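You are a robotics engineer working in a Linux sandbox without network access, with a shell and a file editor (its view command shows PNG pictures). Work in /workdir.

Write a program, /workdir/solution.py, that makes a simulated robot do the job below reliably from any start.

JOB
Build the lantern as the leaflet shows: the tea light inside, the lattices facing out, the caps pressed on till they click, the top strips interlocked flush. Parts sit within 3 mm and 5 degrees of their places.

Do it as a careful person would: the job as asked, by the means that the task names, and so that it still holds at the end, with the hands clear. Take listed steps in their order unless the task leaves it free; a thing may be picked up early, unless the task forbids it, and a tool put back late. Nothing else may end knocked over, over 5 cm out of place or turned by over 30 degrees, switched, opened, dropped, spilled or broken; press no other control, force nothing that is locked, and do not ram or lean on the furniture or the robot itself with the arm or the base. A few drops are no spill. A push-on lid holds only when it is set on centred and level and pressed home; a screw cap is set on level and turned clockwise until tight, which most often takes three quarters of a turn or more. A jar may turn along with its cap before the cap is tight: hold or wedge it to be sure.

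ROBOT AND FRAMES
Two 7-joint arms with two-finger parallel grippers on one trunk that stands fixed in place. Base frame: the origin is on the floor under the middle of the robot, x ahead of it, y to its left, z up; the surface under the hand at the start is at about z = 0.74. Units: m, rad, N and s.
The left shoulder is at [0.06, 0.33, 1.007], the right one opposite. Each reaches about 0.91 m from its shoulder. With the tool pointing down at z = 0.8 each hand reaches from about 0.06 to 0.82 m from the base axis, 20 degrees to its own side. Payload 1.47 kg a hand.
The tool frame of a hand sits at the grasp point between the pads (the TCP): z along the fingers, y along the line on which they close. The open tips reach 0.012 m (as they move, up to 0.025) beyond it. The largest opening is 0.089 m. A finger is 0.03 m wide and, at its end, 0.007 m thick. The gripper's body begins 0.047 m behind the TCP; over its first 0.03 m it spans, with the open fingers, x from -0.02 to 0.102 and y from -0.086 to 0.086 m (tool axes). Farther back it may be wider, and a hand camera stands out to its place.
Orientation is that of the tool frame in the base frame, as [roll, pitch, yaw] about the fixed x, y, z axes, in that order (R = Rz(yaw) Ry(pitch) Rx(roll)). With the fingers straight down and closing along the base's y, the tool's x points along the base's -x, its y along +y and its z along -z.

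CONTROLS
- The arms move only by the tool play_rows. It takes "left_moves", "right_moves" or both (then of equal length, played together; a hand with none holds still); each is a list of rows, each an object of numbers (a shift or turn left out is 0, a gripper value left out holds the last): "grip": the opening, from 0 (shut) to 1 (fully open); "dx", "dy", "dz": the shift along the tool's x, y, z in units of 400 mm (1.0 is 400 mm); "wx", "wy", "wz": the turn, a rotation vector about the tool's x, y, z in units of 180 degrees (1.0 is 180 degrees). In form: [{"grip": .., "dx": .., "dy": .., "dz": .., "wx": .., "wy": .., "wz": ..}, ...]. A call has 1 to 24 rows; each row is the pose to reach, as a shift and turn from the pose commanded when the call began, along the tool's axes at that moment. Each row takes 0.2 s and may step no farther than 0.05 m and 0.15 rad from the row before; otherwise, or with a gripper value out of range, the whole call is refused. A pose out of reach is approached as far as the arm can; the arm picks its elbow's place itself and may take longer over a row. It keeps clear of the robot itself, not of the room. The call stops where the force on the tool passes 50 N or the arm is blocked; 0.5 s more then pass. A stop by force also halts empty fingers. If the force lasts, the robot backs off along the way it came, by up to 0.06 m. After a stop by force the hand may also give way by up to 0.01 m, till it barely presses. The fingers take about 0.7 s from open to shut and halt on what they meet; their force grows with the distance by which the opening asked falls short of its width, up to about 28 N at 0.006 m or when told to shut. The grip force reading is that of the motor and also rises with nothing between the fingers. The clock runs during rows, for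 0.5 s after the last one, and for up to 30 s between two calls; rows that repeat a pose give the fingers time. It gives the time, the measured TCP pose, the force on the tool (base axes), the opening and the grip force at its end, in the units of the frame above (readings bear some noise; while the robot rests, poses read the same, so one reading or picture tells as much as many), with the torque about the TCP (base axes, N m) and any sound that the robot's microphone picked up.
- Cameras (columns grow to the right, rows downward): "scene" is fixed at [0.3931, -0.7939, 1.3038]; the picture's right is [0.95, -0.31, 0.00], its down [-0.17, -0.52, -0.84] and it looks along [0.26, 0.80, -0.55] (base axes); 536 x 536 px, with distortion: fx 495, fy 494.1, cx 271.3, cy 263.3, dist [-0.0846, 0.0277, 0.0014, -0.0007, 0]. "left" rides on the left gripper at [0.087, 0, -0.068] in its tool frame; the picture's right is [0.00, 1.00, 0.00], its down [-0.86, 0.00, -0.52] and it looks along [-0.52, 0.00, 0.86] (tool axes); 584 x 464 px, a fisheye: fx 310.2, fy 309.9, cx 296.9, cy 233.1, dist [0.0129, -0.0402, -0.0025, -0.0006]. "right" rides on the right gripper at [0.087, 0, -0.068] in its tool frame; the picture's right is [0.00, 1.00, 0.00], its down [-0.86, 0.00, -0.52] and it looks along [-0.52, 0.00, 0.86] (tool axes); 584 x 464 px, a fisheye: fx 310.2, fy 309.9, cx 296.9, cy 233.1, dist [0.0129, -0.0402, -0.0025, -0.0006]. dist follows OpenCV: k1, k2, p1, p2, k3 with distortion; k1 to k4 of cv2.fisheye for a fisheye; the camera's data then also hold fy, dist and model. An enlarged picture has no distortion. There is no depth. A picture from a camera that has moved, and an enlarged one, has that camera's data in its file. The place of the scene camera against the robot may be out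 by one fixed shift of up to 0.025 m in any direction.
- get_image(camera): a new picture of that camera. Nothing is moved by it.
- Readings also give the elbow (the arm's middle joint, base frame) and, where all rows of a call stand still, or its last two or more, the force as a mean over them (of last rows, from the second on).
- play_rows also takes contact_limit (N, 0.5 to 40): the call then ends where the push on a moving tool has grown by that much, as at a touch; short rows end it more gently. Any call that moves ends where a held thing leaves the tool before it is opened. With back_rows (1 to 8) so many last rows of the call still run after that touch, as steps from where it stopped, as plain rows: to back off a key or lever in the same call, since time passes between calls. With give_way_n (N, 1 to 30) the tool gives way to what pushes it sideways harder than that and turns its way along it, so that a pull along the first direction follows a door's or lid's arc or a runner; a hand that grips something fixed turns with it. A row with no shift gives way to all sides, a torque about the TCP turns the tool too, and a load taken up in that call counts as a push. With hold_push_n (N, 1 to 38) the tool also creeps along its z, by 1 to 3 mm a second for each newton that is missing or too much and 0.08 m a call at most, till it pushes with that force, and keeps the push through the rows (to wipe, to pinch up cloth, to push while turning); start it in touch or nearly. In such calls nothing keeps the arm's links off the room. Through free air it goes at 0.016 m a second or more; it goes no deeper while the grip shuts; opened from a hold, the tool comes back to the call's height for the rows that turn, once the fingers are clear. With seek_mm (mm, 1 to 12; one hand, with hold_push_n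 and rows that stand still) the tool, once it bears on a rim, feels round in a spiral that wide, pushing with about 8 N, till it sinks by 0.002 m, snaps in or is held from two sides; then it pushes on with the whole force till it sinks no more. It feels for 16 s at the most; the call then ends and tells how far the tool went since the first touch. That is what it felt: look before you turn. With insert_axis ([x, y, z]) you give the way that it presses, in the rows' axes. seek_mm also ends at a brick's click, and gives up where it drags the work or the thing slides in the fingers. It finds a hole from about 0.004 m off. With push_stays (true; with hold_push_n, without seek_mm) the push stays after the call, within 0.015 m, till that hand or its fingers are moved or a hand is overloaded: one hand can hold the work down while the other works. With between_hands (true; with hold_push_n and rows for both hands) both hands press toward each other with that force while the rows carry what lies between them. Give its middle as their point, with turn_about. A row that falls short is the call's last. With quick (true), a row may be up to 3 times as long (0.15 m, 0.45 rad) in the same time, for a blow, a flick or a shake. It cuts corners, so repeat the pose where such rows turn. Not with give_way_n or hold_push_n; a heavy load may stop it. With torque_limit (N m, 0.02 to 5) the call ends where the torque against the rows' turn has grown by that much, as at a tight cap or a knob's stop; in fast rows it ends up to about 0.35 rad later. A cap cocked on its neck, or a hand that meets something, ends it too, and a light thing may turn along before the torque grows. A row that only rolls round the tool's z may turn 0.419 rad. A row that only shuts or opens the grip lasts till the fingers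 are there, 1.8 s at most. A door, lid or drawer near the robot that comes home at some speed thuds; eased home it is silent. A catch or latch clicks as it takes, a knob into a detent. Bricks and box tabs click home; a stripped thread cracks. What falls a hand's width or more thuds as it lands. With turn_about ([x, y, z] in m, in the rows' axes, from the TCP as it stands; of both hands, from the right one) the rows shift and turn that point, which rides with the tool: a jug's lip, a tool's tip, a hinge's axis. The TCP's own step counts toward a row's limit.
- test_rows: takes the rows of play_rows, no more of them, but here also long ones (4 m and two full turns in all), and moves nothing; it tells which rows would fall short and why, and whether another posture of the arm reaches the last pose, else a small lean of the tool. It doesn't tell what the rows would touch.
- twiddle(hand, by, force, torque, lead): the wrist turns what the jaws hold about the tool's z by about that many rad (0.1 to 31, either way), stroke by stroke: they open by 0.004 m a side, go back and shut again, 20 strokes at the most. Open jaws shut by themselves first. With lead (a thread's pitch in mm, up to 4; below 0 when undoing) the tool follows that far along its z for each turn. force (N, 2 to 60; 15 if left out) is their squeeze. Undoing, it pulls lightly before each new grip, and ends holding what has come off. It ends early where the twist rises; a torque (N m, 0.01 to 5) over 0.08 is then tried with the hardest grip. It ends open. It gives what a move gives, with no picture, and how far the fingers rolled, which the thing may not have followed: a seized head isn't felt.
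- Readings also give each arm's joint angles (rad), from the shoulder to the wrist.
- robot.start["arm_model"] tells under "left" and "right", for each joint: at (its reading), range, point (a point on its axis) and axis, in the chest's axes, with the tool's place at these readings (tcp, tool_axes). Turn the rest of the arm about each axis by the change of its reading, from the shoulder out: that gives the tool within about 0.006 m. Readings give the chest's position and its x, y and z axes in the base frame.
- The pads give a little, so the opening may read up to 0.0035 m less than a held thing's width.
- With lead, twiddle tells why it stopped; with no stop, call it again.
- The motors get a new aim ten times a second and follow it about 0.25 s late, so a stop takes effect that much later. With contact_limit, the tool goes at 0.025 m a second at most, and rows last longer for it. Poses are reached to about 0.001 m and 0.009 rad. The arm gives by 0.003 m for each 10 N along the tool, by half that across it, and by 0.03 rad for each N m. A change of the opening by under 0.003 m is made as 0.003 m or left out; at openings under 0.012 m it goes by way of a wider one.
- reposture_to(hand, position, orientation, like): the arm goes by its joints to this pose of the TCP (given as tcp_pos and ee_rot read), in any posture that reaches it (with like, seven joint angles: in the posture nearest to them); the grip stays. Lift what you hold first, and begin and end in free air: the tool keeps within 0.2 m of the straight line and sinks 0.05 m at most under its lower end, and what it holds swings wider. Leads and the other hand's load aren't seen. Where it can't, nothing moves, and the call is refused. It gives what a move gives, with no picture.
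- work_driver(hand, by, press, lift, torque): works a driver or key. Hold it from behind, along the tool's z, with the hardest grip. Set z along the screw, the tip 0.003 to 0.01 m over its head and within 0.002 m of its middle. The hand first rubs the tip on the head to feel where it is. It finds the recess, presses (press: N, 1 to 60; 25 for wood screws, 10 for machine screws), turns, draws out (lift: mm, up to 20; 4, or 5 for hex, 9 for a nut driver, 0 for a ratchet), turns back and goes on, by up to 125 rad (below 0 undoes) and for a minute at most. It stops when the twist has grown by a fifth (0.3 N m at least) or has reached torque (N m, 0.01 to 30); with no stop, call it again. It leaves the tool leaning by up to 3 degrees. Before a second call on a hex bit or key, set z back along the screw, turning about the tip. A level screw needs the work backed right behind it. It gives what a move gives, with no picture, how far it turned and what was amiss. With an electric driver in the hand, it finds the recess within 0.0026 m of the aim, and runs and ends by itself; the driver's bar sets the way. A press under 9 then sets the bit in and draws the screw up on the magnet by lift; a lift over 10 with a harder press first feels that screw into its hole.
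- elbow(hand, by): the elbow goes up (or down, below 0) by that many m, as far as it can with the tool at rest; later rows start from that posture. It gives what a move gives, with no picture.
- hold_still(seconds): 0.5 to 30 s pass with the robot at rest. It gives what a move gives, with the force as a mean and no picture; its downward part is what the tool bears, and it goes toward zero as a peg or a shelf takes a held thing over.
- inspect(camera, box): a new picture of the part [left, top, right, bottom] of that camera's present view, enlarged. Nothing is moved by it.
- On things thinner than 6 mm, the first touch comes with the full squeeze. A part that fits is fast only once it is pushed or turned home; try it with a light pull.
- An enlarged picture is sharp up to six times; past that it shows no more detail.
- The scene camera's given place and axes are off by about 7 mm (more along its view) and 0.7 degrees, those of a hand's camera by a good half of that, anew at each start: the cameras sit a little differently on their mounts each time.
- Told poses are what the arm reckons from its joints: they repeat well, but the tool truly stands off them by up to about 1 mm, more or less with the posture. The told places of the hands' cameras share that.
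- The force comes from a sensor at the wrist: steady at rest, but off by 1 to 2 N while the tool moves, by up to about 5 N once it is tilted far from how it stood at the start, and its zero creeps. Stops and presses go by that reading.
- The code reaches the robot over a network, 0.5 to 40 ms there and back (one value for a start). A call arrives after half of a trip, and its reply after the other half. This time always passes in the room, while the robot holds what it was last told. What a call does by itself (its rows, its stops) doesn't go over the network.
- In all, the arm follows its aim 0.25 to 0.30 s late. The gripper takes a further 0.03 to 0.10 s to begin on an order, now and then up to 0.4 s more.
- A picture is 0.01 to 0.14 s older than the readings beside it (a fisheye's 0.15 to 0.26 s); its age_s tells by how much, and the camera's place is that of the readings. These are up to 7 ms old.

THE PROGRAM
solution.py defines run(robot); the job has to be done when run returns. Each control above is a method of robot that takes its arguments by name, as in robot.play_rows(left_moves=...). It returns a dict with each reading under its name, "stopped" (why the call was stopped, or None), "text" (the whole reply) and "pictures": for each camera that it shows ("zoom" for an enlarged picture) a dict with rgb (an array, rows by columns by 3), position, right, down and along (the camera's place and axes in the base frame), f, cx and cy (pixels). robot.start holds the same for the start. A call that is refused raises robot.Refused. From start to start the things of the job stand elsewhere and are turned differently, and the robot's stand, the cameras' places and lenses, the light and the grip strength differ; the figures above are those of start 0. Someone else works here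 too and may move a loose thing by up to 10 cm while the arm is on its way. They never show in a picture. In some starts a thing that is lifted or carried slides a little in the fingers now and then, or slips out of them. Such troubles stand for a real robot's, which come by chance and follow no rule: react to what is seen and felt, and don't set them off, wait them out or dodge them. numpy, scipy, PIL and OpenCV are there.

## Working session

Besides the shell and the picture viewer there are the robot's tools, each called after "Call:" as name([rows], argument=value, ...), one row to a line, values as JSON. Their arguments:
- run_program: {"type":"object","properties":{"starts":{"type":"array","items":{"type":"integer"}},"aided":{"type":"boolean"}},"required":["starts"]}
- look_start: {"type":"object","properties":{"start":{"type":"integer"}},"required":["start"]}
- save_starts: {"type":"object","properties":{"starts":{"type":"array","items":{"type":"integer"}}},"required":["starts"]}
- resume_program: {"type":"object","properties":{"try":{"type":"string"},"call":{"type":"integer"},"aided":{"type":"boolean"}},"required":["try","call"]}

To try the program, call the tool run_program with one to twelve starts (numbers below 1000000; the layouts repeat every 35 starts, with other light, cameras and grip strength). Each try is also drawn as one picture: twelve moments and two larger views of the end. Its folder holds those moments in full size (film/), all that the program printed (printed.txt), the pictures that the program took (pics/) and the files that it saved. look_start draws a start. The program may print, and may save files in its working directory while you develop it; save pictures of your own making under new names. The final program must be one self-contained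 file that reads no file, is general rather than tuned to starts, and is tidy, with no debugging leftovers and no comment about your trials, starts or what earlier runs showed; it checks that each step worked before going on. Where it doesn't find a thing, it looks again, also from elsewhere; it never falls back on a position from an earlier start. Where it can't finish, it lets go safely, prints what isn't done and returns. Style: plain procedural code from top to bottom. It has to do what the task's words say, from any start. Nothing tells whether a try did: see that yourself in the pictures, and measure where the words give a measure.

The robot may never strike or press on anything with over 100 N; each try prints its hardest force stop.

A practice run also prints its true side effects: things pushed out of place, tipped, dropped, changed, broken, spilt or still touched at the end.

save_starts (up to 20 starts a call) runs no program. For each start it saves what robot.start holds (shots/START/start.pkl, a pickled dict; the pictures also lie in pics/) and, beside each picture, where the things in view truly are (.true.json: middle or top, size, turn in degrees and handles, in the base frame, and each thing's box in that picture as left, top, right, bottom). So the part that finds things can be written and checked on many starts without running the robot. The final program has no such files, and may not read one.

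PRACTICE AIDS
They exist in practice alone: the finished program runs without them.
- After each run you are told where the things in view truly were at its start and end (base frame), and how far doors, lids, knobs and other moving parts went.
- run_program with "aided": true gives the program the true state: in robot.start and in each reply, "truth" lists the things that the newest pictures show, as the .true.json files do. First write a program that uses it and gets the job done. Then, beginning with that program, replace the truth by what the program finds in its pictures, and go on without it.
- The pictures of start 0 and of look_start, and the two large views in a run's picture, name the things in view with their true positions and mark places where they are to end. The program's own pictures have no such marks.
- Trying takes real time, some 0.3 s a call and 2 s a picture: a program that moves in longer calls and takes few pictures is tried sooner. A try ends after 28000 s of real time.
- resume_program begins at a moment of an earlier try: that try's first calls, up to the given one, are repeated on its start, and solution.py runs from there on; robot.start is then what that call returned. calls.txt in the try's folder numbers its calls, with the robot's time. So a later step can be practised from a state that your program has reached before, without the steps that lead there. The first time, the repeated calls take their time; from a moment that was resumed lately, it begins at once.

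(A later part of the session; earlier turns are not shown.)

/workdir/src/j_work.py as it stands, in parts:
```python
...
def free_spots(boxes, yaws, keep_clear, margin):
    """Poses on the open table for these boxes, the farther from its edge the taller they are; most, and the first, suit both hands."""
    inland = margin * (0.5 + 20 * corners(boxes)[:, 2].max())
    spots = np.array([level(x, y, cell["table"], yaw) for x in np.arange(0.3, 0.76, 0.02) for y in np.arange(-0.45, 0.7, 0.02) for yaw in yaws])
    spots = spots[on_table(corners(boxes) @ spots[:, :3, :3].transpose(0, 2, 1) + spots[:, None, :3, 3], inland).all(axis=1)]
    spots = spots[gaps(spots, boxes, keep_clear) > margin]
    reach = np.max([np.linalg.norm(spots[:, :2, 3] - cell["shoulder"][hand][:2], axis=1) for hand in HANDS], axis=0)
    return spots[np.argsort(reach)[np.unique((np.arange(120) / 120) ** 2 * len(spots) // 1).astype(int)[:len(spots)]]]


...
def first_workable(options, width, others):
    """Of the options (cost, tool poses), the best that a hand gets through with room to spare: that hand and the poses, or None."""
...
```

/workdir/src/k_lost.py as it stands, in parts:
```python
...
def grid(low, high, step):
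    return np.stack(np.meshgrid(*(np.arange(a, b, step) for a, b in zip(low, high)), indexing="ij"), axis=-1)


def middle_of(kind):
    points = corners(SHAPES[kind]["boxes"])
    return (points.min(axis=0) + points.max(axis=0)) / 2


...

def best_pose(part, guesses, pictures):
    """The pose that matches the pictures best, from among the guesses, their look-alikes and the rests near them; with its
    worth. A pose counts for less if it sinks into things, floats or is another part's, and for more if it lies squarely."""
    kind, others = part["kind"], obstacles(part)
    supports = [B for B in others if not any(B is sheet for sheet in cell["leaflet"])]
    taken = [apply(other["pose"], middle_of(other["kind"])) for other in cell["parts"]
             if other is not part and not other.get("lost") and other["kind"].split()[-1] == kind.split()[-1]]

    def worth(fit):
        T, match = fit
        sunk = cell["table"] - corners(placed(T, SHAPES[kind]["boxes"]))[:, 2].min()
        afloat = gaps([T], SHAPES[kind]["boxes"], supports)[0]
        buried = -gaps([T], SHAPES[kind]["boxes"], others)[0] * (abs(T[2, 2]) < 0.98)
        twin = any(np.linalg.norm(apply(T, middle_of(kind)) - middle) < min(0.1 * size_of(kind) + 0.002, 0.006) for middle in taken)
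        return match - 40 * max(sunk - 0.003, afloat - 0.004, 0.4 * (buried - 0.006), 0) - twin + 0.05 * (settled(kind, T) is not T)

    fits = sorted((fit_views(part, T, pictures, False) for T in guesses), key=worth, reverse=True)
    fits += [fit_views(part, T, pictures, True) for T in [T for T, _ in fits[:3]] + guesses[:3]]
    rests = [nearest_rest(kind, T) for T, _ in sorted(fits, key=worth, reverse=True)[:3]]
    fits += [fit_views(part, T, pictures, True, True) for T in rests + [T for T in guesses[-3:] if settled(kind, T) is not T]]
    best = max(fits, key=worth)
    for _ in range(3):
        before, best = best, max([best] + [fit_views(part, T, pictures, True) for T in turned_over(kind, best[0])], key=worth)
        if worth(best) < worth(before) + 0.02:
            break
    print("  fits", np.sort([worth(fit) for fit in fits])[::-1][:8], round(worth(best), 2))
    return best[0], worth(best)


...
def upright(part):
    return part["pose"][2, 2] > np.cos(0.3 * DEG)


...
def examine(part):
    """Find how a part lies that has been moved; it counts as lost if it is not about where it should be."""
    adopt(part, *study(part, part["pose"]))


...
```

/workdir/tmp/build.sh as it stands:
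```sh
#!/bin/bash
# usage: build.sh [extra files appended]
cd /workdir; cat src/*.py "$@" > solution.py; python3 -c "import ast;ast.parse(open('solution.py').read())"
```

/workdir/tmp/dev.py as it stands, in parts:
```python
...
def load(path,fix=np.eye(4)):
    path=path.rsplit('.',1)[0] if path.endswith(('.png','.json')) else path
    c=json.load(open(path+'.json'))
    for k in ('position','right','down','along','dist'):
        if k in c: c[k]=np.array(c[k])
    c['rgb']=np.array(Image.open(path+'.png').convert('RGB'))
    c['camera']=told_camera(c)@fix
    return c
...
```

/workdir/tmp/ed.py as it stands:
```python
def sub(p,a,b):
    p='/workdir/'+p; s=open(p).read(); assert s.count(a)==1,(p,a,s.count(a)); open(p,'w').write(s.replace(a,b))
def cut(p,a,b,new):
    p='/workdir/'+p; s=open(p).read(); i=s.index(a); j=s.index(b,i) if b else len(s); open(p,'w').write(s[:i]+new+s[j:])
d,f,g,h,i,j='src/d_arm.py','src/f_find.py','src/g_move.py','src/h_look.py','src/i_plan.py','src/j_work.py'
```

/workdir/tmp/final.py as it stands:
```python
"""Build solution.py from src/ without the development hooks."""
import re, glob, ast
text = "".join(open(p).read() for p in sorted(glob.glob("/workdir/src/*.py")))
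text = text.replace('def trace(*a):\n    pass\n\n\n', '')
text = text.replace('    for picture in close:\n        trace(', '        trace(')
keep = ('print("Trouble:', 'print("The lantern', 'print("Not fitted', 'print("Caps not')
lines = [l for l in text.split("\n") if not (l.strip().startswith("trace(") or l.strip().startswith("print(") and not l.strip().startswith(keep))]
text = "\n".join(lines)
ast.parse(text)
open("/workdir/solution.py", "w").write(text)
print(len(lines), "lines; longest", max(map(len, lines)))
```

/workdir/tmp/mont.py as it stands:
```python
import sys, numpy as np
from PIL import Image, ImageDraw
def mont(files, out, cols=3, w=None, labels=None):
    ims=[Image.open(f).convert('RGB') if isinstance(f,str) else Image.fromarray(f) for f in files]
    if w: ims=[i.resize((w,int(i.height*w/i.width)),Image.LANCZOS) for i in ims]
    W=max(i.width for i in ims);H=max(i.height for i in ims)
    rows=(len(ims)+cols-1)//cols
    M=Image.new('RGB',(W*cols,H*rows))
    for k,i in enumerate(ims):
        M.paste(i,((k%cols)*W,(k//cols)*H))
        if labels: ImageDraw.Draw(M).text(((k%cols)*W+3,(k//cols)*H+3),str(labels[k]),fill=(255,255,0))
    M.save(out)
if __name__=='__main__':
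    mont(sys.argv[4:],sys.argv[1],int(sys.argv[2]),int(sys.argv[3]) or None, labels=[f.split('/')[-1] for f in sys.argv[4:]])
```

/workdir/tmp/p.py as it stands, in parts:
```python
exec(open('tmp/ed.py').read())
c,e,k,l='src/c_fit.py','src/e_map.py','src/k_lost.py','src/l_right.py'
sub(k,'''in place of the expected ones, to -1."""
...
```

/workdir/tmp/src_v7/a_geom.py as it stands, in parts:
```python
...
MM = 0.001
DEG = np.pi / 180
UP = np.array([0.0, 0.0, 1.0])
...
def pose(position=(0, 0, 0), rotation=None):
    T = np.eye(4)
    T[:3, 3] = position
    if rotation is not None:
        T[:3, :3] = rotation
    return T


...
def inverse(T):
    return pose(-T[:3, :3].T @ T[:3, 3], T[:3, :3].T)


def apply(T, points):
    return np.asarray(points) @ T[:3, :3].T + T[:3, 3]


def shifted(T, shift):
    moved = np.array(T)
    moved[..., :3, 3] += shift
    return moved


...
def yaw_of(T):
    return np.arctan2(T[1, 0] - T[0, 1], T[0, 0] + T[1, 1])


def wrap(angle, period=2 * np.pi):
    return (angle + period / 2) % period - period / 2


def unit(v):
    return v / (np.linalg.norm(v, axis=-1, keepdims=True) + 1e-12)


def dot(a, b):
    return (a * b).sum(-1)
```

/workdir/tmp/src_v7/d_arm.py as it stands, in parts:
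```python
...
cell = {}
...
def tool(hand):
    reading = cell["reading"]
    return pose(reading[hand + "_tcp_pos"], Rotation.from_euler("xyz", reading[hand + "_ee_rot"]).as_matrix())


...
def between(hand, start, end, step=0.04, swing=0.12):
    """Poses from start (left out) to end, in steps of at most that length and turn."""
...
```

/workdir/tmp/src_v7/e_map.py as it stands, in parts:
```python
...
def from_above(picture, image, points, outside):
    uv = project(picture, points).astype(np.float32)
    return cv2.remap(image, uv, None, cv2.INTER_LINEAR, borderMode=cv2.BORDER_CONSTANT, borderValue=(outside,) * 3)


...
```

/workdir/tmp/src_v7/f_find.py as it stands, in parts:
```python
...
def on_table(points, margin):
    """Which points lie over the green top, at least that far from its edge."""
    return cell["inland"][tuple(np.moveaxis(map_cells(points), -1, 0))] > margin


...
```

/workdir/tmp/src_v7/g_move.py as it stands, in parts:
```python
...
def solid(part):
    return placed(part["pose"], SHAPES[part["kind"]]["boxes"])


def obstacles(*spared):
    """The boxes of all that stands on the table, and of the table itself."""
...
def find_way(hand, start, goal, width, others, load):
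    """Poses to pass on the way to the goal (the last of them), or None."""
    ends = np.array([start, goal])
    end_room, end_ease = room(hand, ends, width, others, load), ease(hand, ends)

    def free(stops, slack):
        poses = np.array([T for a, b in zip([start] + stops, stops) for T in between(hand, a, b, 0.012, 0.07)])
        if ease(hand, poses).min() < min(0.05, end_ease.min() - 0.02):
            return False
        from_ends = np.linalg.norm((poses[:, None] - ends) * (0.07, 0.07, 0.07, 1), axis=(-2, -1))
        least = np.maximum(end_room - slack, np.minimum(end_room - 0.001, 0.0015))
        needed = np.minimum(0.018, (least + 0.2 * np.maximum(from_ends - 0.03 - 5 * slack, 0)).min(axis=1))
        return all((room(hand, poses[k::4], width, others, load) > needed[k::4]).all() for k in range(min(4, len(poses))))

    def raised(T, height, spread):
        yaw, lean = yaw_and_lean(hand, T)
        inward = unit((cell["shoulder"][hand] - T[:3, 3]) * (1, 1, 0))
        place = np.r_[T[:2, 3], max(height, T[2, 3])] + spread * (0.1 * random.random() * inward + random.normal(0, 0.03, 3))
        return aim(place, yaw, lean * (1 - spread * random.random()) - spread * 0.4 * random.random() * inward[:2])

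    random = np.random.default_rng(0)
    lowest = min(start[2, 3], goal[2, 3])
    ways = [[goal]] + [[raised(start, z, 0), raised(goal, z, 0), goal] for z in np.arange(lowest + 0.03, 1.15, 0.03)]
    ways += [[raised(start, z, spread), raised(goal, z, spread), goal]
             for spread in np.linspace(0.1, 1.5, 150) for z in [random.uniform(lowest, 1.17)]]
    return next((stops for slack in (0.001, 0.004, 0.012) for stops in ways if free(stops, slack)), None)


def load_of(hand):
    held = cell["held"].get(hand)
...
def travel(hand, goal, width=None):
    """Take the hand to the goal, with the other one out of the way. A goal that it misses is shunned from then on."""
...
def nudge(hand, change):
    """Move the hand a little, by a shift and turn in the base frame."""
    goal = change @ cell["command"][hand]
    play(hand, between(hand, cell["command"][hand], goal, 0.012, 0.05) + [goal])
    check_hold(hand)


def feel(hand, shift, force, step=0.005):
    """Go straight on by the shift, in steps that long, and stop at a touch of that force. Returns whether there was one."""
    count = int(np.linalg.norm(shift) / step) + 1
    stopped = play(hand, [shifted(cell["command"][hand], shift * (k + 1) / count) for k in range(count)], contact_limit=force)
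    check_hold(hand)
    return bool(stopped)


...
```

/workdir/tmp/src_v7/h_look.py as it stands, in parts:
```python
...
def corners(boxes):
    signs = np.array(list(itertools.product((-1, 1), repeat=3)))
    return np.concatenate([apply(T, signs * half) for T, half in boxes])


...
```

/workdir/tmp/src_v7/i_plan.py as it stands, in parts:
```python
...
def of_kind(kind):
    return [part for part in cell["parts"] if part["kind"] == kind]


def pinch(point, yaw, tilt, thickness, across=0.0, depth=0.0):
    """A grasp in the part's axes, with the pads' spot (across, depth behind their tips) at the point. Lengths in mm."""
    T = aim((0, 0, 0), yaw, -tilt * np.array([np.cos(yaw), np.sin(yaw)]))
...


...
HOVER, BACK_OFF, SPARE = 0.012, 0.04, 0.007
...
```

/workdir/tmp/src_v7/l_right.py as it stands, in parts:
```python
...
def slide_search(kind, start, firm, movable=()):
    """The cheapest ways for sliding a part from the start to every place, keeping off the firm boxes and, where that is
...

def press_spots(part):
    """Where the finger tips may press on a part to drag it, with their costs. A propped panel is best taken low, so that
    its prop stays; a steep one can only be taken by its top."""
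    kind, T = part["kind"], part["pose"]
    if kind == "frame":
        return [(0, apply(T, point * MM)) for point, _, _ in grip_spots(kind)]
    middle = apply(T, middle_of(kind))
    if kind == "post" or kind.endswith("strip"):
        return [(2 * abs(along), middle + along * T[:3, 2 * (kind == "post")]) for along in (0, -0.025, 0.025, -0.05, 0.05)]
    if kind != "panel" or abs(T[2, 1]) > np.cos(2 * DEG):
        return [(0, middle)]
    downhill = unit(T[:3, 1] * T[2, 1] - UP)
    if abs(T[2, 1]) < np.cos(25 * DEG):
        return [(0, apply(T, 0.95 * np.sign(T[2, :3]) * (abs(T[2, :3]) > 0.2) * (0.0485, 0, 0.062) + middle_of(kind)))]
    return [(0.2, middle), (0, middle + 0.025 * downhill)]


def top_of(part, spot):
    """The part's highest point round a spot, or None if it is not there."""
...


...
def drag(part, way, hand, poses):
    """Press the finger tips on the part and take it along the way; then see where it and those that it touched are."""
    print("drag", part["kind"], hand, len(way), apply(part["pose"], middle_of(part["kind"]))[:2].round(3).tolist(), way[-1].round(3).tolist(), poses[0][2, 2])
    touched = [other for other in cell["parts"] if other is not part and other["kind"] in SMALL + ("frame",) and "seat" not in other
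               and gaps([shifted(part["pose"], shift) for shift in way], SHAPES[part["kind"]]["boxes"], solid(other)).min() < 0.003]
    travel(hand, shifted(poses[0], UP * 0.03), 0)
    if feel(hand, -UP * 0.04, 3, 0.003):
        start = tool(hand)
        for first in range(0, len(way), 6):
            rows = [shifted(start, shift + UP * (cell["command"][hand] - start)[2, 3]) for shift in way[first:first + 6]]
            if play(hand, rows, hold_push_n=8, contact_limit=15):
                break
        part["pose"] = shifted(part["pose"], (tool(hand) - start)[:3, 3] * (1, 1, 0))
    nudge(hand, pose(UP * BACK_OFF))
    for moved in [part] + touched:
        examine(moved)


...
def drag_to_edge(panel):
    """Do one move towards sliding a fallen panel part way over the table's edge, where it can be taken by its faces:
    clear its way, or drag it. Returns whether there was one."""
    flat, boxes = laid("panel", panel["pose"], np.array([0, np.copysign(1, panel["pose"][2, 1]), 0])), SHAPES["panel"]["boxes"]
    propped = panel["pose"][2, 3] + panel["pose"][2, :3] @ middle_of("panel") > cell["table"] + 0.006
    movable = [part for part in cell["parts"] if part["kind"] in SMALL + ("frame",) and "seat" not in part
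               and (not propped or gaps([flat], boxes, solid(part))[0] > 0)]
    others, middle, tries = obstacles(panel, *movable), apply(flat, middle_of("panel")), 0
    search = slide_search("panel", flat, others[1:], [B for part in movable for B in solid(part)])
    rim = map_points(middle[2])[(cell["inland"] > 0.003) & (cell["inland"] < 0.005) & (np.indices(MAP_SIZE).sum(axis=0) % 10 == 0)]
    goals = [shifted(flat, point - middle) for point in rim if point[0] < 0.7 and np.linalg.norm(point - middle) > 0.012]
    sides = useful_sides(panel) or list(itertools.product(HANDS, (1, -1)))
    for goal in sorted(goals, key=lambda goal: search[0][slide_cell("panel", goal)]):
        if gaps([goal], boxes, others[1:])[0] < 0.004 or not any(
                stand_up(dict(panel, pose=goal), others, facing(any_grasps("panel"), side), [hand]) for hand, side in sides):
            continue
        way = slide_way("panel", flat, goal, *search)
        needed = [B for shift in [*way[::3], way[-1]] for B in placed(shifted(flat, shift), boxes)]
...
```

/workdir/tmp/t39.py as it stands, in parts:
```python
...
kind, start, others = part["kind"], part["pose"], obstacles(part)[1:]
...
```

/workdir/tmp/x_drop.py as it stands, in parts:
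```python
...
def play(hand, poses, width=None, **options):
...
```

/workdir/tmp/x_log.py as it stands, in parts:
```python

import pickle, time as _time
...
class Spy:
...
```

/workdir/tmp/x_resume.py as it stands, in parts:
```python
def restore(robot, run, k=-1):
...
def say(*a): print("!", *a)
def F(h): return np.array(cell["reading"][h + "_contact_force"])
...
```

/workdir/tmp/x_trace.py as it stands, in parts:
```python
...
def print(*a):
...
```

View /tmp/m1.png

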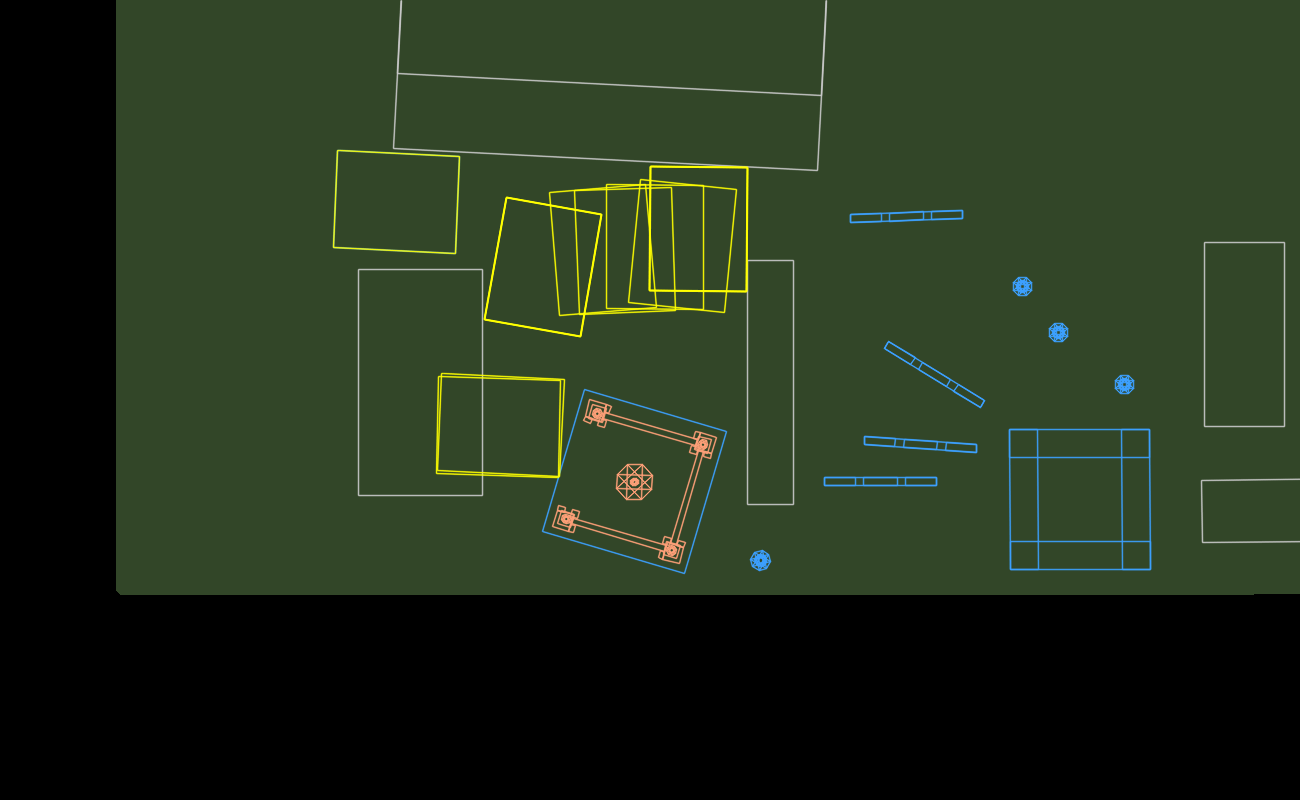

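```bash
cd /workdir; cat tmp/x_resume.py tmp/x_one.py tmp/e1.py | cut -c1-220; sed -n '/^def pinch/,/^def /p;/^def tip_reach/,/^def /p' src/*.py; sed -n '/^def play/,/^def /p' src/d_arm.py; sed -n '556,564p' runs/037_start287/calls.txt
```

```text
def restore(robot, run, k=-1):
    import glob
    f = sorted(glob.glob("/workdir/runs/%s/snap_*.pkl" % run))[k] if k < 0 else "/workdir/runs/%s/snap_%04d.pkl" % (run, k)
    cell.update(pickle.load(open(f, "rb")))
    cell.update(robot=robot, reading=robot.start); cell.setdefault("backdrop", cell.get("colours")); note_table(cell["area"]); cell["leaflet"] = [B for B in cell["fixtures"] if abs(B[1][1] - 0.212) < 1e-6]; cell.setdefau
    r = call("hold_still", seconds=0.5)
    for h in HANDS: cell["command"][h] = tool(h)
def say(*a): print("!", *a)
def F(h): return np.array(cell["reading"][h + "_contact_force"])
def true(name, near_xy, camera="scene"):
    r = call("get_image", camera=camera)
    c = [t for t in r["truth"] if name in t["name"]]
    t = min(c, key=lambda t: np.linalg.norm(np.array(t["centre"][:2]) - near_xy)); say(t["centre"], t["yaw"], t["tilt"], t["foot_top_z"]); return t

def recover_one(robot, run, k, kind="panel", steps=8):
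    restore(robot, run, k)
    P = [p for p in cell["parts"] if p.get("lost") is False and "seat" not in p and p["kind"] == kind][0]
    def step():
        advance(P) or (drag_to_edge(P) if kind == "panel" else drag_clear(P))
    try:
        for _ in range(steps):
            if "seat" not in P: attempt(step)
    except Trouble as t: say(t)
    say("seated" if "seat" in P else "not seated")
_set_opening = set_opening
def set_opening(hand, width):
    slanted = width == CAGE or abs(opening(hand) - CAGE) < 0.002
    if slanted: call("get_image", camera=hand)
    _set_opening(hand, width)
    if slanted: call("get_image", camera=hand); call("get_image", camera="scene")
def run(robot): recover_one(robot, "032_start143", 407, steps=2)
def tip_reach(width):
    """How far the finger tips stand beyond the TCP at this opening."""
    return 0.0253 - 0.055 + np.sqrt(0.055 ** 2 - (width / 2 - 0.0095) ** 2)


def gripper_boxes(width):
def pinch(point, yaw, tilt, thickness, across=0.0, depth=0.0):
    """A grasp in the part's axes, with the pads' spot (across, depth behind their tips) at the point. Lengths in mm."""
    T = aim((0, 0, 0), yaw, -tilt * np.array([np.cos(yaw), np.sin(yaw)]))
    spot = np.array([across * MM, 0, tip_reach(thickness * MM) - depth * MM])
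    T = shifted(T, np.array(point) * MM - T[:3, :3] @ spot)
    return dict(pose=T, closing=T, thickness=thickness * MM, width=thickness * MM + 2 * SPARE, cost=tilt if tilt > 0 else -1.5 * tilt)


def askew(grasp, point, roll, swivel):
def play(hand, poses, width=None, **options):
    """Send the tool through the poses and keep track of its commanded pose. Returns why it was stopped, or None."""
    for first in range(0, len(poses), 24):
        chunk, start = poses[first:first + 24], cell["command"][hand]
        steps = [to_vector(inverse(start) @ T) / ([0.4] * 3 + [np.pi] * 3) for T in chunk]
        rows = [dict(zip(("dx", "dy", "dz", "wx", "wy", "wz"), step.tolist())) for step in steps]
        if width is not None:
            rows[0]["grip"] = float(np.clip(width / FULL_OPENING, 0, 1))
        stopped = call("play_rows", **{hand + "_moves": rows}, **options)["stopped"]
        cell["command"][hand] = chunk[-1]
        if stopped:
            way = unit(chunk[-1][:3, 3] - start[:3, 3])
            on_line = shifted(start, way * dot(tool(hand)[:3, 3] - start[:3, 3], way))
            cell["command"][hand] = on_line if "line" in stopped else tool(hand)
            return stopped
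    return None
556 1228.0 s play_rows
557 1228.0 s inspect
558 1233.5 s play_rows
559 1234.8 s play_rows
560 1234.8 s get_image
561 1238.2 s play_rows
562 1238.2 s inspect
563 1250.0 s play_rows
564 1253.4 s play_rows
```

```bash
cd /workdir; cat > tmp/e2.py <<'E'
def spread_tips(point, yaw, lean, width):
    return shifted(pinch((0, 0, 15 * np.sin(lean)), yaw, lean, width / MM)["pose"], point)
def M(h): return np.array(cell["reading"][h + "_moment"])
def trial(P, shift, twist, width, push, settle):
    top = top_of(P, apply(P["pose"], middle_of("panel"))); n = max(int(np.linalg.norm(shift) / 0.007), int(abs(twist) / 0.12)) + 1
    fs = np.arange(n + 1) / n
    options = [(lean, np.array([spread_tips(top + f * np.array(shift), yaw + f * twist, lean, width) for f in fs])) for lean in (0.0, 0.3) for yaw in yaw_of(P["pose"]) + np.arange(4) * np.pi / 2]
    found = first_workable(options, width, obstacles(P)[1:])
    if not found: return say("no way")
    hand, poses = found; y0, m0 = yaw_of(P["pose"] @ pose((0, 0, 0), np.eye(3))), top
    travel(hand, shifted(poses[0], UP * 0.03), width); feel(hand, -UP * 0.04, 3, 0.003)
    say("trial", hand, shift, twist, width, push, "lean", poses[0][2, 2].round(2), "dz", (tool(hand) - poses[0])[2, 3].round(4), F(hand))
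    if settle: say(" settle", play(hand, [cell["command"][hand]] * 4, hold_push_n=push), F(hand))
    for first in range(1, n + 1, 6):
        dz = (cell["command"][hand] - poses[0])[2, 3]
        s = play(hand, [shifted(T, UP * dz) for T in poses[first:first + 6]], hold_push_n=push, contact_limit=15)
        say("  ", str(s)[:40], F(hand), M(hand), (tool(hand) - poses[0])[:3, 3].round(4))
        if s: break
    P["pose"] = shifted(P["pose"], (tool(hand) - poses[0])[:3, 3] * (1, 1, 0))
    nudge(hand, pose(UP * BACK_OFF)); examine(P)
    say(" moved", (apply(P["pose"], middle_of("panel")) - m0).round(3), "turned", round(wrap(yaw_of(P["pose"]) - y0, np.pi) / DEG))
def run(robot):
    restore(robot, RUN, SNAP)
    P = [p for p in of_kind("panel") if "seat" not in p and not upright(p)][0]
    for args in TRIALS: trial(P, *args)
RUN, SNAP = "037_start287", 562
TRIALS = [((-0.025, 0.04, 0), 0, 0.06, 8, True), ((0, 0, 0), 1.2, 0.06, 8, True), ((0, 0, 0), -1.2, 0.08, 5, False), ((0.0, -0.05, 0), 0, 0.0, 5, False)]
E
grep -n "def yaw_of" -A3 src/a_geom.py; bash tmp/build.sh tmp/x_main.py tmp/x_trace.py tmp/x_log.py tmp/x_resume.py tmp/e2.py; tail -12 tmp/x_main.py | cut -c1-160; tail -14 tmp/x_log.py | cut -c1-160
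```

```text
61:def yaw_of(T):
62-    return np.arctan2(T[1, 0] - T[0, 1], T[0, 0] + T[1, 1])
63-
64-

import pickle, time as _t
_T0 = _t.time()
def snap(name):
    pickle.dump({k: v for k, v in cell.items() if k not in ("robot", "reading")}, open("snap_%04d.pkl" % len(LOG), "wb"))
    print("== call", len(LOG), name, "t=%.0f" % cell["reading"]["time_s"], "wall=%.0f" % (_t.time() - _T0))
_tidy_up = tidy_up
def tidy_up():
    snap("step")
    _tidy_up()
LOG, WALL = [], {}
class Spy:
    def __init__(self, robot): self._r = robot; self.start = robot.start; self.Refused = robot.Refused
    def __getattr__(self, name):
        def f(**a):
            t = _time.time(); r = getattr(self._r, name)(**a); WALL[name] = WALL.get(name, 0) + _time.time() - t
            q = {k: v for k, v in r.items() if k != 'pictures'}
            LOG.append((name, a, q)); return r
        return f
_run = run
def run(robot):
    np.set_printoptions(precision=2, suppress=True, linewidth=170)
    try: _run(Spy(robot))
    finally: pickle.dump(LOG, open('log.pkl', 'wb'))
```

Call:
resume_program(try="037_start287", call=562)

```text
start 287: the program ran to its end; ended at 1403 s after 65 calls; force stops 0; side effects: none; picture: runs/038_start287/film.png
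truly, at the start (base frame, m): 
truly, at the end (base frame, m): 
0 ! trial left (-0.025, 0.04, 0) 0 0.06 8 lean -0.96 dz -0.0005 [-1.   0.6  0.4]
0 !  settle None [-3.3  0.9  6.1]
0 !    None [ 0.7 -1.2 10.4] [-0.17 -0.12 -0.08] [-0.0142  0.0307 -0.0012]
0 !    None [ 0.7 -1.6  8.6] [-0.37 -0.13 -0.01] [-0.0187  0.0366 -0.0016]
0 !  moved [-0.02   0.027 -0.003] turned 7
0 ! trial left (0, 0, 0) 1.2 0.06 8 lean -1.0 dz -0.0011 [-0.8  0.3  2.5]
0 !  settle None [-1.1  0.1  8.4]
0 !    None [-0.8  0.4  8.9] [ 0.11 -0.04 -0.21] [ 0.0008  0.     -0.0012]
0 !    None [-1.6  0.3  7.5] [ 0.01  0.   -0.11] [ 0.0007 -0.0003 -0.0011]
0 !  moved [-0.002  0.001 -0.003] turned 2
0 ! trial left (0, 0, 0) -1.2 0.08 5 lean -1.0 dz -0.0011 [-0.3  0.   1.4]
0 !    None [-0.5 -0.1  6.2] [ 0.04 -0.07  0.09] [ 0.0005  0.     -0.0013]
0 !    None [-0.8 -0.1  4.6] [ 0.   -0.17  0.05] [ 0.     -0.0002 -0.0014]
0 !  moved [-0.001  0.001 -0.003] turned -3
0 ! trial left (0.0, -0.05, 0) 0 0.0 5 lean -0.96 dz -0.001 [-0.8  0.5  1.4]
0 !    None [-0.7  1.3  2.8] [ 0.06 -0.12  0.  ] [ 0.0005 -0.037  -0.0008]
0 !    None [-1.5 -0.1  3.1] [ 0.   -0.08 -0.01] [-0.0004 -0.0518 -0.0009]
0 !  moved [ 0.003 -0.028 -0.003] turned -1
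```

```bash
cd /workdir; python - <<'E'
exec(open('tmp/ed.py').read())
p='tmp/e2.py'
sub(p,'def trial(P, shift, twist, width, push, settle):','def trial(P, shift, twist, width, push, settle, wob=0.0, laps=2):')
sub(p,'int(abs(twist) / 0.12)) + 1','int(abs(twist) / 0.12), 12 * laps * (wob > 0)) + 1')
sub(p,'top + f * np.array(shift),','top + f * np.array(shift) + wob * np.array([np.cos(2 * np.pi * laps * f), np.sin(2 * np.pi * laps * f), 0]) * min(1, 8 * f, 8 - 8 * f),')
t=open(p).read(); t=t[:t.index('TRIALS = ')]+'TRIALS = [((-0.025, 0.04, 0), 0, 0.0, 8, True), ((0, 0, 0), 1.2, 0.08, 18, True), ((0, 0, 0), -1.2, 0.08, 18, True, 0.01, 2), ((0, 0, 0), 1.2, 0.08, 10, True, 0.01, 3)]\n'
open(p,'w').write(t)
E
bash tmp/build.sh tmp/x_main.py tmp/x_trace.py tmp/x_log.py tmp/x_resume.py tmp/e2.py
```

```text
(no output)
```

Call:
resume_program(try="037_start287", call=562)

```text
start 287: the program ran to its end; ended at 1337 s after 37 calls; force stops 0; side effects: none; picture: runs/039_start287/film.png
truly, at the start (base frame, m): 
truly, at the end (base frame, m): 
0 ! trial left (-0.025, 0.04, 0) 0 0.0 8 lean -0.96 dz -0.0009 [-0.8  0.4 -0.1]
0 !  settle None [-0.9  0.1  5. ]
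0 !    stopped in row 6 (left hand): the force  [-1.6  0.5  1. ] [-0.08 -0.13 -0.06] [-0.0109  0.0216 -0.0007]
0 !  moved [-0.007  0.016 -0.003] turned -4
0 ! trial left (0, 0, 0) 1.2 0.08 18 lean -0.96 dz -0.0011 [-0.5  0.   1.7]
0 !  settle None [-2.3  3.1 16.3]
0 !    None [-0.2  0.7 13.2] [ 0.14 -0.1  -0.08] [ 0.0019 -0.0073 -0.0081]
0 !    stopped in row 1 (left hand): the held t [-1.2  1.3  2.5] [-0.03 -0.08 -0.03] [ 0.0015 -0.007  -0.0069]
0 !  moved [-0.015 -0.    -0.003] turned 15
0 ! no way
0 ! no way
```

```bash
cd /workdir; python - <<'E'
p='tmp/e2.py'
t=open(p).read(); t=t[:t.index('TRIALS = ')]+'TRIALS = [((-0.04, 0.05, 0), 0, 0.06, 8, True), ((0, 0, 0), 1.2, 0.066, 12, True, 0.008, 3), ((0, 0, 0), -1.2, 0.066, 12, True, 0.008, 5), ((0, 0, 0), 1.2, 0.066, 16, True)]\n'
open(p,'w').write(t)
E
bash tmp/build.sh tmp/x_main.py tmp/x_trace.py tmp/x_log.py tmp/x_resume.py tmp/e2.py
```

```text
(no output)
```

Call:
resume_program(try="037_start287", call=562)

```text
start 287: the program ran to its end; ended at 1436 s after 70 calls; force stops 0; side effects: none; picture: runs/040_start287/film.png
truly, at the start (base frame, m): 
truly, at the end (base frame, m): 
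0 ! trial left (-0.04, 0.05, 0) 0 0.06 8 lean -0.96 dz -0.0011 [-1.1  0.3  1.7]
0 !  settle None [-1.2  1.4  6.5]
0 !    stopped in row 3 (left hand): the force  [-1.  -0.5  1. ] [ 0.08 -0.15  0.01] [-0.0068  0.0044 -0.0008]
0 !  moved [-0.006  0.005 -0.003] turned 0
0 ! trial left (0, 0, 0) 1.2 0.066 12 lean -0.96 dz -0.001 [-0.5  0.3  0.9]
0 !  settle None [-1.5  1.1  9.7]
0 !    stopped in row 6 (left hand): the force  [-0.3  0.3  1.4] [ 0.01 -0.02 -0.03] [-0.0024 -0.0004 -0.0009]
0 !  moved [-0.004 -0.    -0.003] turned 2
0 ! trial left (0, 0, 0) -1.2 0.066 12 lean -0.96 dz -0.001 [-0.5  0.2  0.2]
0 !  settle None [-4.8  1.2 10. ]
0 !    None [-2.6  0.7 13. ] [0.26 0.11 0.02] [ 0.0011  0.001  -0.001 ]
0 !    stopped in row 2 (left hand): the held t [-0.6  0.1  0.1] [-0.07 -0.1  -0.05] [ 0.0012  0.0012 -0.0007]
0 !  moved [ 0.003 -0.001 -0.003] turned -2
0 ! trial left (0, 0, 0) 1.2 0.066 16 lean -0.96 dz -0.0009 [-0.4  0.3  1.8]
0 !  settle None [-0.8  2.3  9.8]
0 !    None [-3.1  0.5 12.9] [ 0.03  0.06 -0.06] [-0.0007 -0.0076 -0.0069]
0 !    stopped in row 4 (left hand): the held t [-1.3  1.3  3.3] [ 0.01 -0.08 -0.01] [ 0.0005 -0.0075 -0.0058]
0 !  moved [-0.005  0.003 -0.003] turned 5
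```

```bash
cd /workdir; python tmp/final.py
```

```text
2455 lines; longest 169
```

```bash
cd /workdir; cp -r src tmp/src_v8; python - <<'E'
exec(open('tmp/ed.py').read())
k,l='src/k_lost.py','src/l_right.py'
# 1. the cap's hole
sub(k,'def best_pose(part, guesses, pictures):','''def hole_seen(T, pictures):
    """From 1 if the pictures show a dark hole where a cap at T has it, to -1 if they show none; 0 if it is turned away."""
    circle = np.array([(np.cos(angle), np.sin(angle), 0) for angle in np.arange(12) * np.pi / 6]) * MM
    votes = []
    for picture in pictures:
        if dot(unit(picture["camera"][:3, 3] - T[:3, 3]), T[:3, 2]) < -0.4:
            colours = from_above(picture, picture["rgb"], apply(T, np.array([3 * circle, 7.3 * circle])), 0)
            hole, rim = np.log(np.median(colours.mean(axis=2), axis=1) + 8)
            votes.append(np.clip((rim - hole - 0.2) / 0.2, -1, 1))
    return np.mean(votes or [0])


def best_pose(part, guesses, pictures):''')
sub(k,'''        return match - 40 * max(sunk''','''        match += 0.15 * hole_seen(T, pictures) if kind == "cap" else 0
        return match - 40 * max(sunk''')
# 2. gradual climb
sub(g,'''    ways = [[goal]] + [[raised(start, z, 0), raised(goal, z, 0), goal] for z in np.arange(lowest + 0.03, 1.15, 0.03)]
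''','''    ways = [[goal]]
    if hand in cell["held"] and start[2, 3] < cell["table"] + 0.1 < goal[2, 3]:  # A part is carried no higher than it has to be.
        for share, rise in itertools.product((0.75, 0.6, 0.45, 0.3), (0.01, 0.04)):
            over = between(hand, raised(start, goal[2, 3] + rise, 0), raised(goal, goal[2, 3] + rise, 0), 0.01)
            ways.append([shifted(start, UP * (0.01 + rise)), over[int(share * len(over))], over[-1], goal])
    ways += [[raised(start, z, 0), raised(goal, z, 0), goal] for z in np.arange(lowest + 0.03, 1.15, 0.03)]
''')
# 3. spots away from the edge
sub(j,'''    """Poses on the open table for these boxes, the farther from its edge the taller they are; most, and the first, suit both hands."""''',
'''    """Poses on the open table for these boxes, the farther from its edge the taller they are.
    Most of them, and the first, suit both hands and lie well inland."""''')
sub(j,'''    return spots[np.argsort(reach)[''','''    reach += 0.1 * ~on_table(spots[:, :3, 3], 0.08)
    return spots[np.argsort(reach)[''')
# 4. across the rack, and on after an early stop
sub(l,'def press_spots(part):','''def rack_under(panel):
    """The rack on which a fallen panel can be pressed level and slid along, and where to press; or None twice."""
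    offsets = grid((-0.04, 0, -0.054), (0.041, 0.001, 0.055), np.full(3, 0.009)[0]).reshape(-1, 3)
    spots = apply(panel["pose"], middle_of("panel") + offsets[np.argsort(np.linalg.norm(offsets, axis=1))])
    for rack in cell["fixtures"] if abs(panel["pose"][2, 1]) > np.cos(25 * DEG) else []:
        beyond = abs(apply(inverse(rack[0]), spots)) - rack[1]
        over = (beyond[:, :2].max(axis=1) < -0.008) & (beyond[:, 2] > 0)
        if over.any() and corners([rack])[:, 2].max() < cell["table"] + 0.03:
            return rack, spots[over][0]
    return None, None


def press_spots(part):'''.replace('np.full(3, 0.009)[0]','0.009'))
sub(l,'''    """Where the finger tips may press on a part to drag it, with their costs. A propped panel is best taken low, so that
    its prop stays; a steep one can only be taken by its top."""''','''    """Where the finger tips may press on a part to drag it, with their costs. A panel that is propped, but not well up on
    a rack, is best taken low, so that its prop stays; a steep one can only be taken by its top."""''')
sub(l,'''    if kind != "panel" or abs(T[2, 1]) > np.cos(2 * DEG):
        return [(0, middle)]
''','''    if kind != "panel" or abs(T[2, 1]) > np.cos(2 * DEG):
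        return [(0, middle)]
    if rack_under(part)[0]:
        return [(0, rack_under(part)[1])]
''')
sub(l,'''    search = slide_search("panel", flat, others[1:], [B for part in movable for B in solid(part)])
''','''    rack = rack_under(panel)[0]
    search = slide_search("panel", flat, [B for B in others[1:] if B is not rack], [B for part in movable for B in solid(part)])
''')
sub(l,'''        start = tool(hand)
        for first in range(0, len(way), 6):
            rows = [shifted(start, shift + UP * (cell["command"][hand] - start)[2, 3]) for shift in way[first:first + 6]]
            if play(hand, rows, hold_push_n=8, contact_limit=15):
                break
''','''        start, done, stalls = tool(hand), 0, 0
        while done < len(way) and stalls < 2:
            rows = [shifted(start, shift + UP * (cell["command"][hand] - start)[2, 3]) for shift in way[done:done + 6]]
            reached = done + 6
            if play(hand, rows, hold_push_n=8, contact_limit=15):
                reached = 1 + np.argmin(np.linalg.norm(way[:, :2] - (tool(hand) - start)[:2, 3], axis=1))
            stalls, done = 0 if reached > done + 1 else stalls + 1, max(done, reached)
''')
E
sed -n '/^def obstacles/,/^def /p;/^def between/,/^def /p' src/*.py | head -40
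```

```text
def between(hand, start, end, step=0.04, swing=0.12):
    """Poses from start (left out) to end, in steps of at most that length and turn."""
    (yaw0, lean0), (yaw1, lean1) = yaw_and_lean(hand, start), yaw_and_lean(hand, end)
    shift = end[:3, 3] - start[:3, 3]
    count = max(1, int(np.ceil(max(np.linalg.norm(shift) / step, (abs(yaw1 - yaw0) + np.linalg.norm(lean1 - lean0)) / swing))))
    return [aim(start[:3, 3] + f * shift, yaw0 + f * (yaw1 - yaw0), lean0 + f * (lean1 - lean0))
            for f in np.arange(1, count + 1) / count]


def play(hand, poses, width=None, **options):
def obstacles(*spared):
    """The boxes of all that stands on the table, and of the table itself."""
    boxes = [cell["top"]] + cell["fixtures"]
    for part in cell["parts"]:
        if not part.get("lost") and not any(part is other for other in spared):
            boxes += solid(part)
    return boxes


def gaps(poses, boxes, others):
```

```bash
cd /workdir; cat > tmp/t51.py <<'E'
# the cap's hole on all close views of lost caps
exec(open('tmp/t13.py').read())
import re
for run in sys.argv[1:]:
    F=pickle.load(open(f'runs/{run}/fits.pkl','rb'))
    print(run, type(F), len(F), [ (k, type(v).__name__) for k,v in (F[0].items() if isinstance(F[0],dict) else enumerate(F[0]))]); break
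E
timeout 100 python tmp/t51.py 037_start297; cat tmp/x_trace.py | cut -c1-200 | head -30; grep -n "def load" -A8 tmp/dev.py | cut -c1-200
```

```text
037_start297 <class 'tuple'> 2 [(0, 'dict'), (1, 'dict'), (2, 'dict'), (3, 'dict'), (4, 'dict'), (5, 'dict'), (6, 'dict'), (7, 'dict'), (8, 'dict'), (9, 'dict'), (10, 'dict'), (11, 'dict'), (12, 'dict'), (13, 'dict'), (14, 'dict'), (15, 'dict'), (16, 'dict'), (17, 'dict'), (18, 'dict'), (19, 'dict'), (20, 'dict'), (21, 'dict'), (22, 'dict'), (23, 'dict'), (24, 'dict'), (25, 'dict'), (26, 'dict'), (27, 'dict'), (28, 'dict'), (29, 'dict'), (30, 'dict'), (31, 'dict'), (32, 'dict'), (33, 'dict'), (34, 'dict'), (35, 'dict'), (36, 'dict'), (37, 'dict'), (38, 'dict'), (39, 'dict'), (40, 'dict'), (41, 'dict'), (42, 'dict'), (43, 'dict'), (44, 'dict'), (45, 'dict'), (46, 'dict'), (47, 'dict'), (48, 'dict'), (49, 'dict'), (50, 'dict'), (51, 'dict'), (52, 'dict'), (53, 'dict'), (54, 'dict'), (55, 'dict'), (56, 'dict'), (57, 'dict'), (58, 'dict'), (59, 'dict'), (60, 'dict'), (61, 'dict'), (62, 'dict'), (63, 'dict'), (64, 'dict'), (65, 'dict'), (66, 'dict'), (67, 'dict'), (68, 'dict'), (69, 'dict'), (70, 'dict'), (71, 'dict'), (72, 'dict'), (73, 'dict'), (74, 'dict'), (75, 'dict'), (76, 'dict'), (77, 'dict'), (78, 'dict'), (79, 'dict'), (80, 'dict'), (81, 'dict'), (82, 'dict'), (83, 'dict'), (84, 'dict'), (85, 'dict'), (86, 'dict'), (87, 'dict'), (88, 'dict'), (89, 'dict'), (90, 'dict'), (91, 'dict'), (92, 'dict'), (93, 'dict'), (94, 'dict'), (95, 'dict'), (96, 'dict'), (97, 'dict'), (98, 'dict'), (99, 'dict'), (100, 'dict'), (101, 'dict'), (102, 'dict'), (103, 'dict'), (104, 'dict'), (105, 'dict'), (106, 'dict'), (107, 'dict'), (108, 'dict'), (109, 'dict'), (110, 'dict'), (111, 'dict'), (112, 'dict'), (113, 'dict'), (114, 'dict'), (115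, 'dict'), (116, 'dict'), (117, 'dict'), (118, 'dict'), (119, 'dict'), (120, 'dict'), (121, 'dict'), (122, 'dict'), (123, 'dict'), (124, 'dict'), (125, 'dict'), (126, 'dict'), (127, 'dict'), (128, 'dict'), (129, 'dict'), (130, 'dict'), (131, 'dict'), (132, 'dict'), (133, 'dict'), (134, 'dict'), (135, 'dict'), (136, 'dict'), (137, 'dict'), (138, 'dict'), (139, 'dict'), (140, 'dict'), (141, 'dict'), (142, 'dict'), (143, 'dict'), (144, 'dict'), (145, 'dict'), (146, 'dict'), (147, 'dict'), (148, 'dict'), (149, 'dict'), (150, 'dict'), (151, 'dict'), (152, 'dict'), (153, 'dict'), (154, 'dict'), (155, 'dict'), (156, 'dict'), (157, 'dict'), (158, 'dict'), (159, 'dict'), (160, 'dict'), (161, 'dict'), (162, 'dict'), (163, 'dict'), (164, 'dict'), (165, 'dict'), (166, 'dict'), (167, 'dict'), (168, 'dict'), (169, 'dict'), (170, 'dict'), (171, 'dict'), (172, 'dict'), (173, 'dict'), (174, 'dict'), (175, 'dict'), (176, 'dict'), (177, 'dict'), (178, 'dict'), (179, 'dict'), (180, 'dict'), (181, 'dict'), (182, 'dict'), (183, 'dict'), (184, 'dict'), (185, 'dict'), (186, 'dict'), (187, 'dict'), (188, 'dict'), (189, 'dict'), (190, 'dict'), (191, 'dict'), (192, 'dict'), (193, 'dict'), (194, 'dict'), (195, 'dict'), (196, 'dict'), (197, 'dict'), (198, 'dict'), (199, 'dict'), (200, 'dict'), (201, 'dict'), (202, 'dict'), (203, 'dict'), (204, 'dict'), (205, 'dict'), (206, 'dict'), (207, 'dict'), (208, 'dict'), (209, 'dict'), (210, 'dict'), (211, 'dict'), (212, 'dict'), (213, 'dict'), (214, 'dict'), (215, 'dict'), (216, 'dict'), (217, 'dict'), (218, 'dict'), (219, 'dict'), (220, 'dict'), (221, 'dict'), (222, 'dict'), (223, 'dict'), (224, 'dict'), (225, 'dict'), (226, 'dict'), (227, 'dict'), (228, 'dict'), (229, 'dict'), (230, 'dict'), (231, 'dict'), (232, 'dict'), (233, 'dict'), (234, 'dict'), (235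, 'dict'), (236, 'dict'), (237, 'dict'), (238, 'dict'), (239, 'dict'), (240, 'dict'), (241, 'dict'), (242, 'dict'), (243, 'dict'), (244, 'dict'), (245, 'dict'), (246, 'dict'), (247, 'dict'), (248, 'dict'), (249, 'dict'), (250, 'dict'), (251, 'dict'), (252, 'dict'), (253, 'dict'), (254, 'dict'), (255, 'dict'), (256, 'dict'), (257, 'dict'), (258, 'dict'), (259, 'dict'), (260, 'dict'), (261, 'dict'), (262, 'dict'), (263, 'dict'), (264, 'dict'), (265, 'dict'), (266, 'dict'), (267, 'dict'), (268, 'dict'), (269, 'dict'), (270, 'dict'), (271, 'dict'), (272, 'dict'), (273, 'dict'), (274, 'dict'), (275, 'dict'), (276, 'dict'), (277, 'dict'), (278, 'dict'), (279, 'dict'), (280, 'dict'), (281, 'dict'), (282, 'dict'), (283, 'dict'), (284, 'dict'), (285, 'dict'), (286, 'dict'), (287, 'dict'), (288, 'dict'), (289, 'dict'), (290, 'dict'), (291, 'dict'), (292, 'dict'), (293, 'dict'), (294, 'dict'), (295, 'dict'), (296, 'dict'), (297, 'dict'), (298, 'dict'), (299, 'dict'), (300, 'dict'), (301, 'dict'), (302, 'dict'), (303, 'dict'), (304, 'dict'), (305, 'dict'), (306, 'dict'), (307, 'dict'), (308, 'dict'), (309, 'dict'), (310, 'dict'), (311, 'dict'), (312, 'dict'), (313, 'dict'), (314, 'dict'), (315, 'dict'), (316, 'dict'), (317, 'dict'), (318, 'dict'), (319, 'dict'), (320, 'dict'), (321, 'dict'), (322, 'dict'), (323, 'dict'), (324, 'dict'), (325, 'dict'), (326, 'dict'), (327, 'dict'), (328, 'dict'), (329, 'dict'), (330, 'dict'), (331, 'dict'), (332, 'dict'), (333, 'dict'), (334, 'dict'), (335, 'dict'), (336, 'dict'), (337, 'dict'), (338, 'dict'), (339, 'dict'), (340, 'dict'), (341, 'dict'), (342, 'dict'), (343, 'dict'), (344, 'dict'), (345, 'dict'), (346, 'dict'), (347, 'dict'), (348, 'dict'), (349, 'dict'), (350, 'dict'), (351, 'dict'), (352, 'dict'), (353, 'dict'), (354, 'dict'), (355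, 'dict'), (356, 'dict'), (357, 'dict'), (358, 'dict'), (359, 'dict'), (360, 'dict'), (361, 'dict'), (362, 'dict'), (363, 'dict'), (364, 'dict'), (365, 'dict'), (366, 'dict'), (367, 'dict'), (368, 'dict'), (369, 'dict'), (370, 'dict'), (371, 'dict'), (372, 'dict'), (373, 'dict'), (374, 'dict'), (375, 'dict'), (376, 'dict'), (377, 'dict'), (378, 'dict'), (379, 'dict'), (380, 'dict'), (381, 'dict'), (382, 'dict'), (383, 'dict'), (384, 'dict'), (385, 'dict'), (386, 'dict'), (387, 'dict'), (388, 'dict'), (389, 'dict'), (390, 'dict'), (391, 'dict'), (392, 'dict'), (393, 'dict'), (394, 'dict'), (395, 'dict'), (396, 'dict'), (397, 'dict'), (398, 'dict'), (399, 'dict'), (400, 'dict'), (401, 'dict'), (402, 'dict'), (403, 'dict'), (404, 'dict'), (405, 'dict'), (406, 'dict'), (407, 'dict'), (408, 'dict'), (409, 'dict'), (410, 'dict'), (411, 'dict'), (412, 'dict'), (413, 'dict'), (414, 'dict'), (415, 'dict'), (416, 'dict'), (417, 'dict'), (418, 'dict'), (419, 'dict'), (420, 'dict'), (421, 'dict'), (422, 'dict'), (423, 'dict'), (424, 'dict'), (425, 'dict')]

from PIL import Image as _Image
_N = [0]
def trace(picture, form, screens, guess, T, match, pivot):
    kind = next((k for k, v in SHAPES.items() if v is form), "lantern")
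    pv = guess if pivot is None else pivot
    d = to_vector(inverse(pv) @ T @ inverse(guess) @ pv) / ([MM] * 3 + [DEG] * 3)
    if "n" not in picture:
        _N[0] += 1; picture["n"] = _N[0]; picture["k"] = 0
        picture["im"] = np.clip(picture["rgb"] * 1.3, 0, 255).astype(np.uint8)
    print("    #%d %s m=%.2f" % (picture["n"], kind.replace(" ", "_"), match), d)
    p, n, w = visible_edges(picture, form, T, screens)
    col = [(255, 0, 0), (0, 255, 255), (255, 255, 0), (255, 0, 255), (0, 255, 0)][picture["k"] % 5]; picture["k"] += 1
    for u in (project(picture, apply(T, p)) if len(p) else []):
        cv2.circle(picture["im"], (int(u[0] * 16), int(u[1] * 16)), 12, col, -1, cv2.LINE_AA, 4)
    _Image.fromarray(picture["im"]).save("ov_%03d.jpg" % picture["n"], quality=88)
    FITS.append(dict(n=picture["n"], kind=kind, guess=guess, T=T, match=match, pivot=pivot, screens=screens))
    if picture["n"] not in PICS:
        PICS[picture["n"]] = {k: v for k, v in picture.items() if k not in ("im", "edge_maps", "tints", "rgb", "roughness")}
        PICS[picture["n"]]["png"] = cv2.imencode(".jpg", picture["rgb"], [cv2.IMWRITE_JPEG_QUALITY, 96])[1]
FITS, PICS = [], {}
import builtins as _b
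_LOGF = open("trace.txt", "w")
def print(*a):
    _b.print(*a, file=_LOGF, flush=True)
    if str(a[0]).startswith(("Trouble", "The lantern", "!")): _b.print(len(LOG), *a)
_run0 = run
def run(robot):
    import pickle
    try: _run0(robot)
7:def load(path,fix=np.eye(4)):
8-    path=path.rsplit('.',1)[0] if path.endswith(('.png','.json')) else path
9-    c=json.load(open(path+'.json'))
10-    for k in ('position','right','down','along','dist'):
11-        if k in c: c[k]=np.array(c[k])
12-    c['rgb']=np.array(Image.open(path+'.png').convert('RGB'))
13-    c['camera']=told_camera(c)@fix
14-    return c
15-def overlay(pic,items,scale=1,gain=1.4,crop=None):
```

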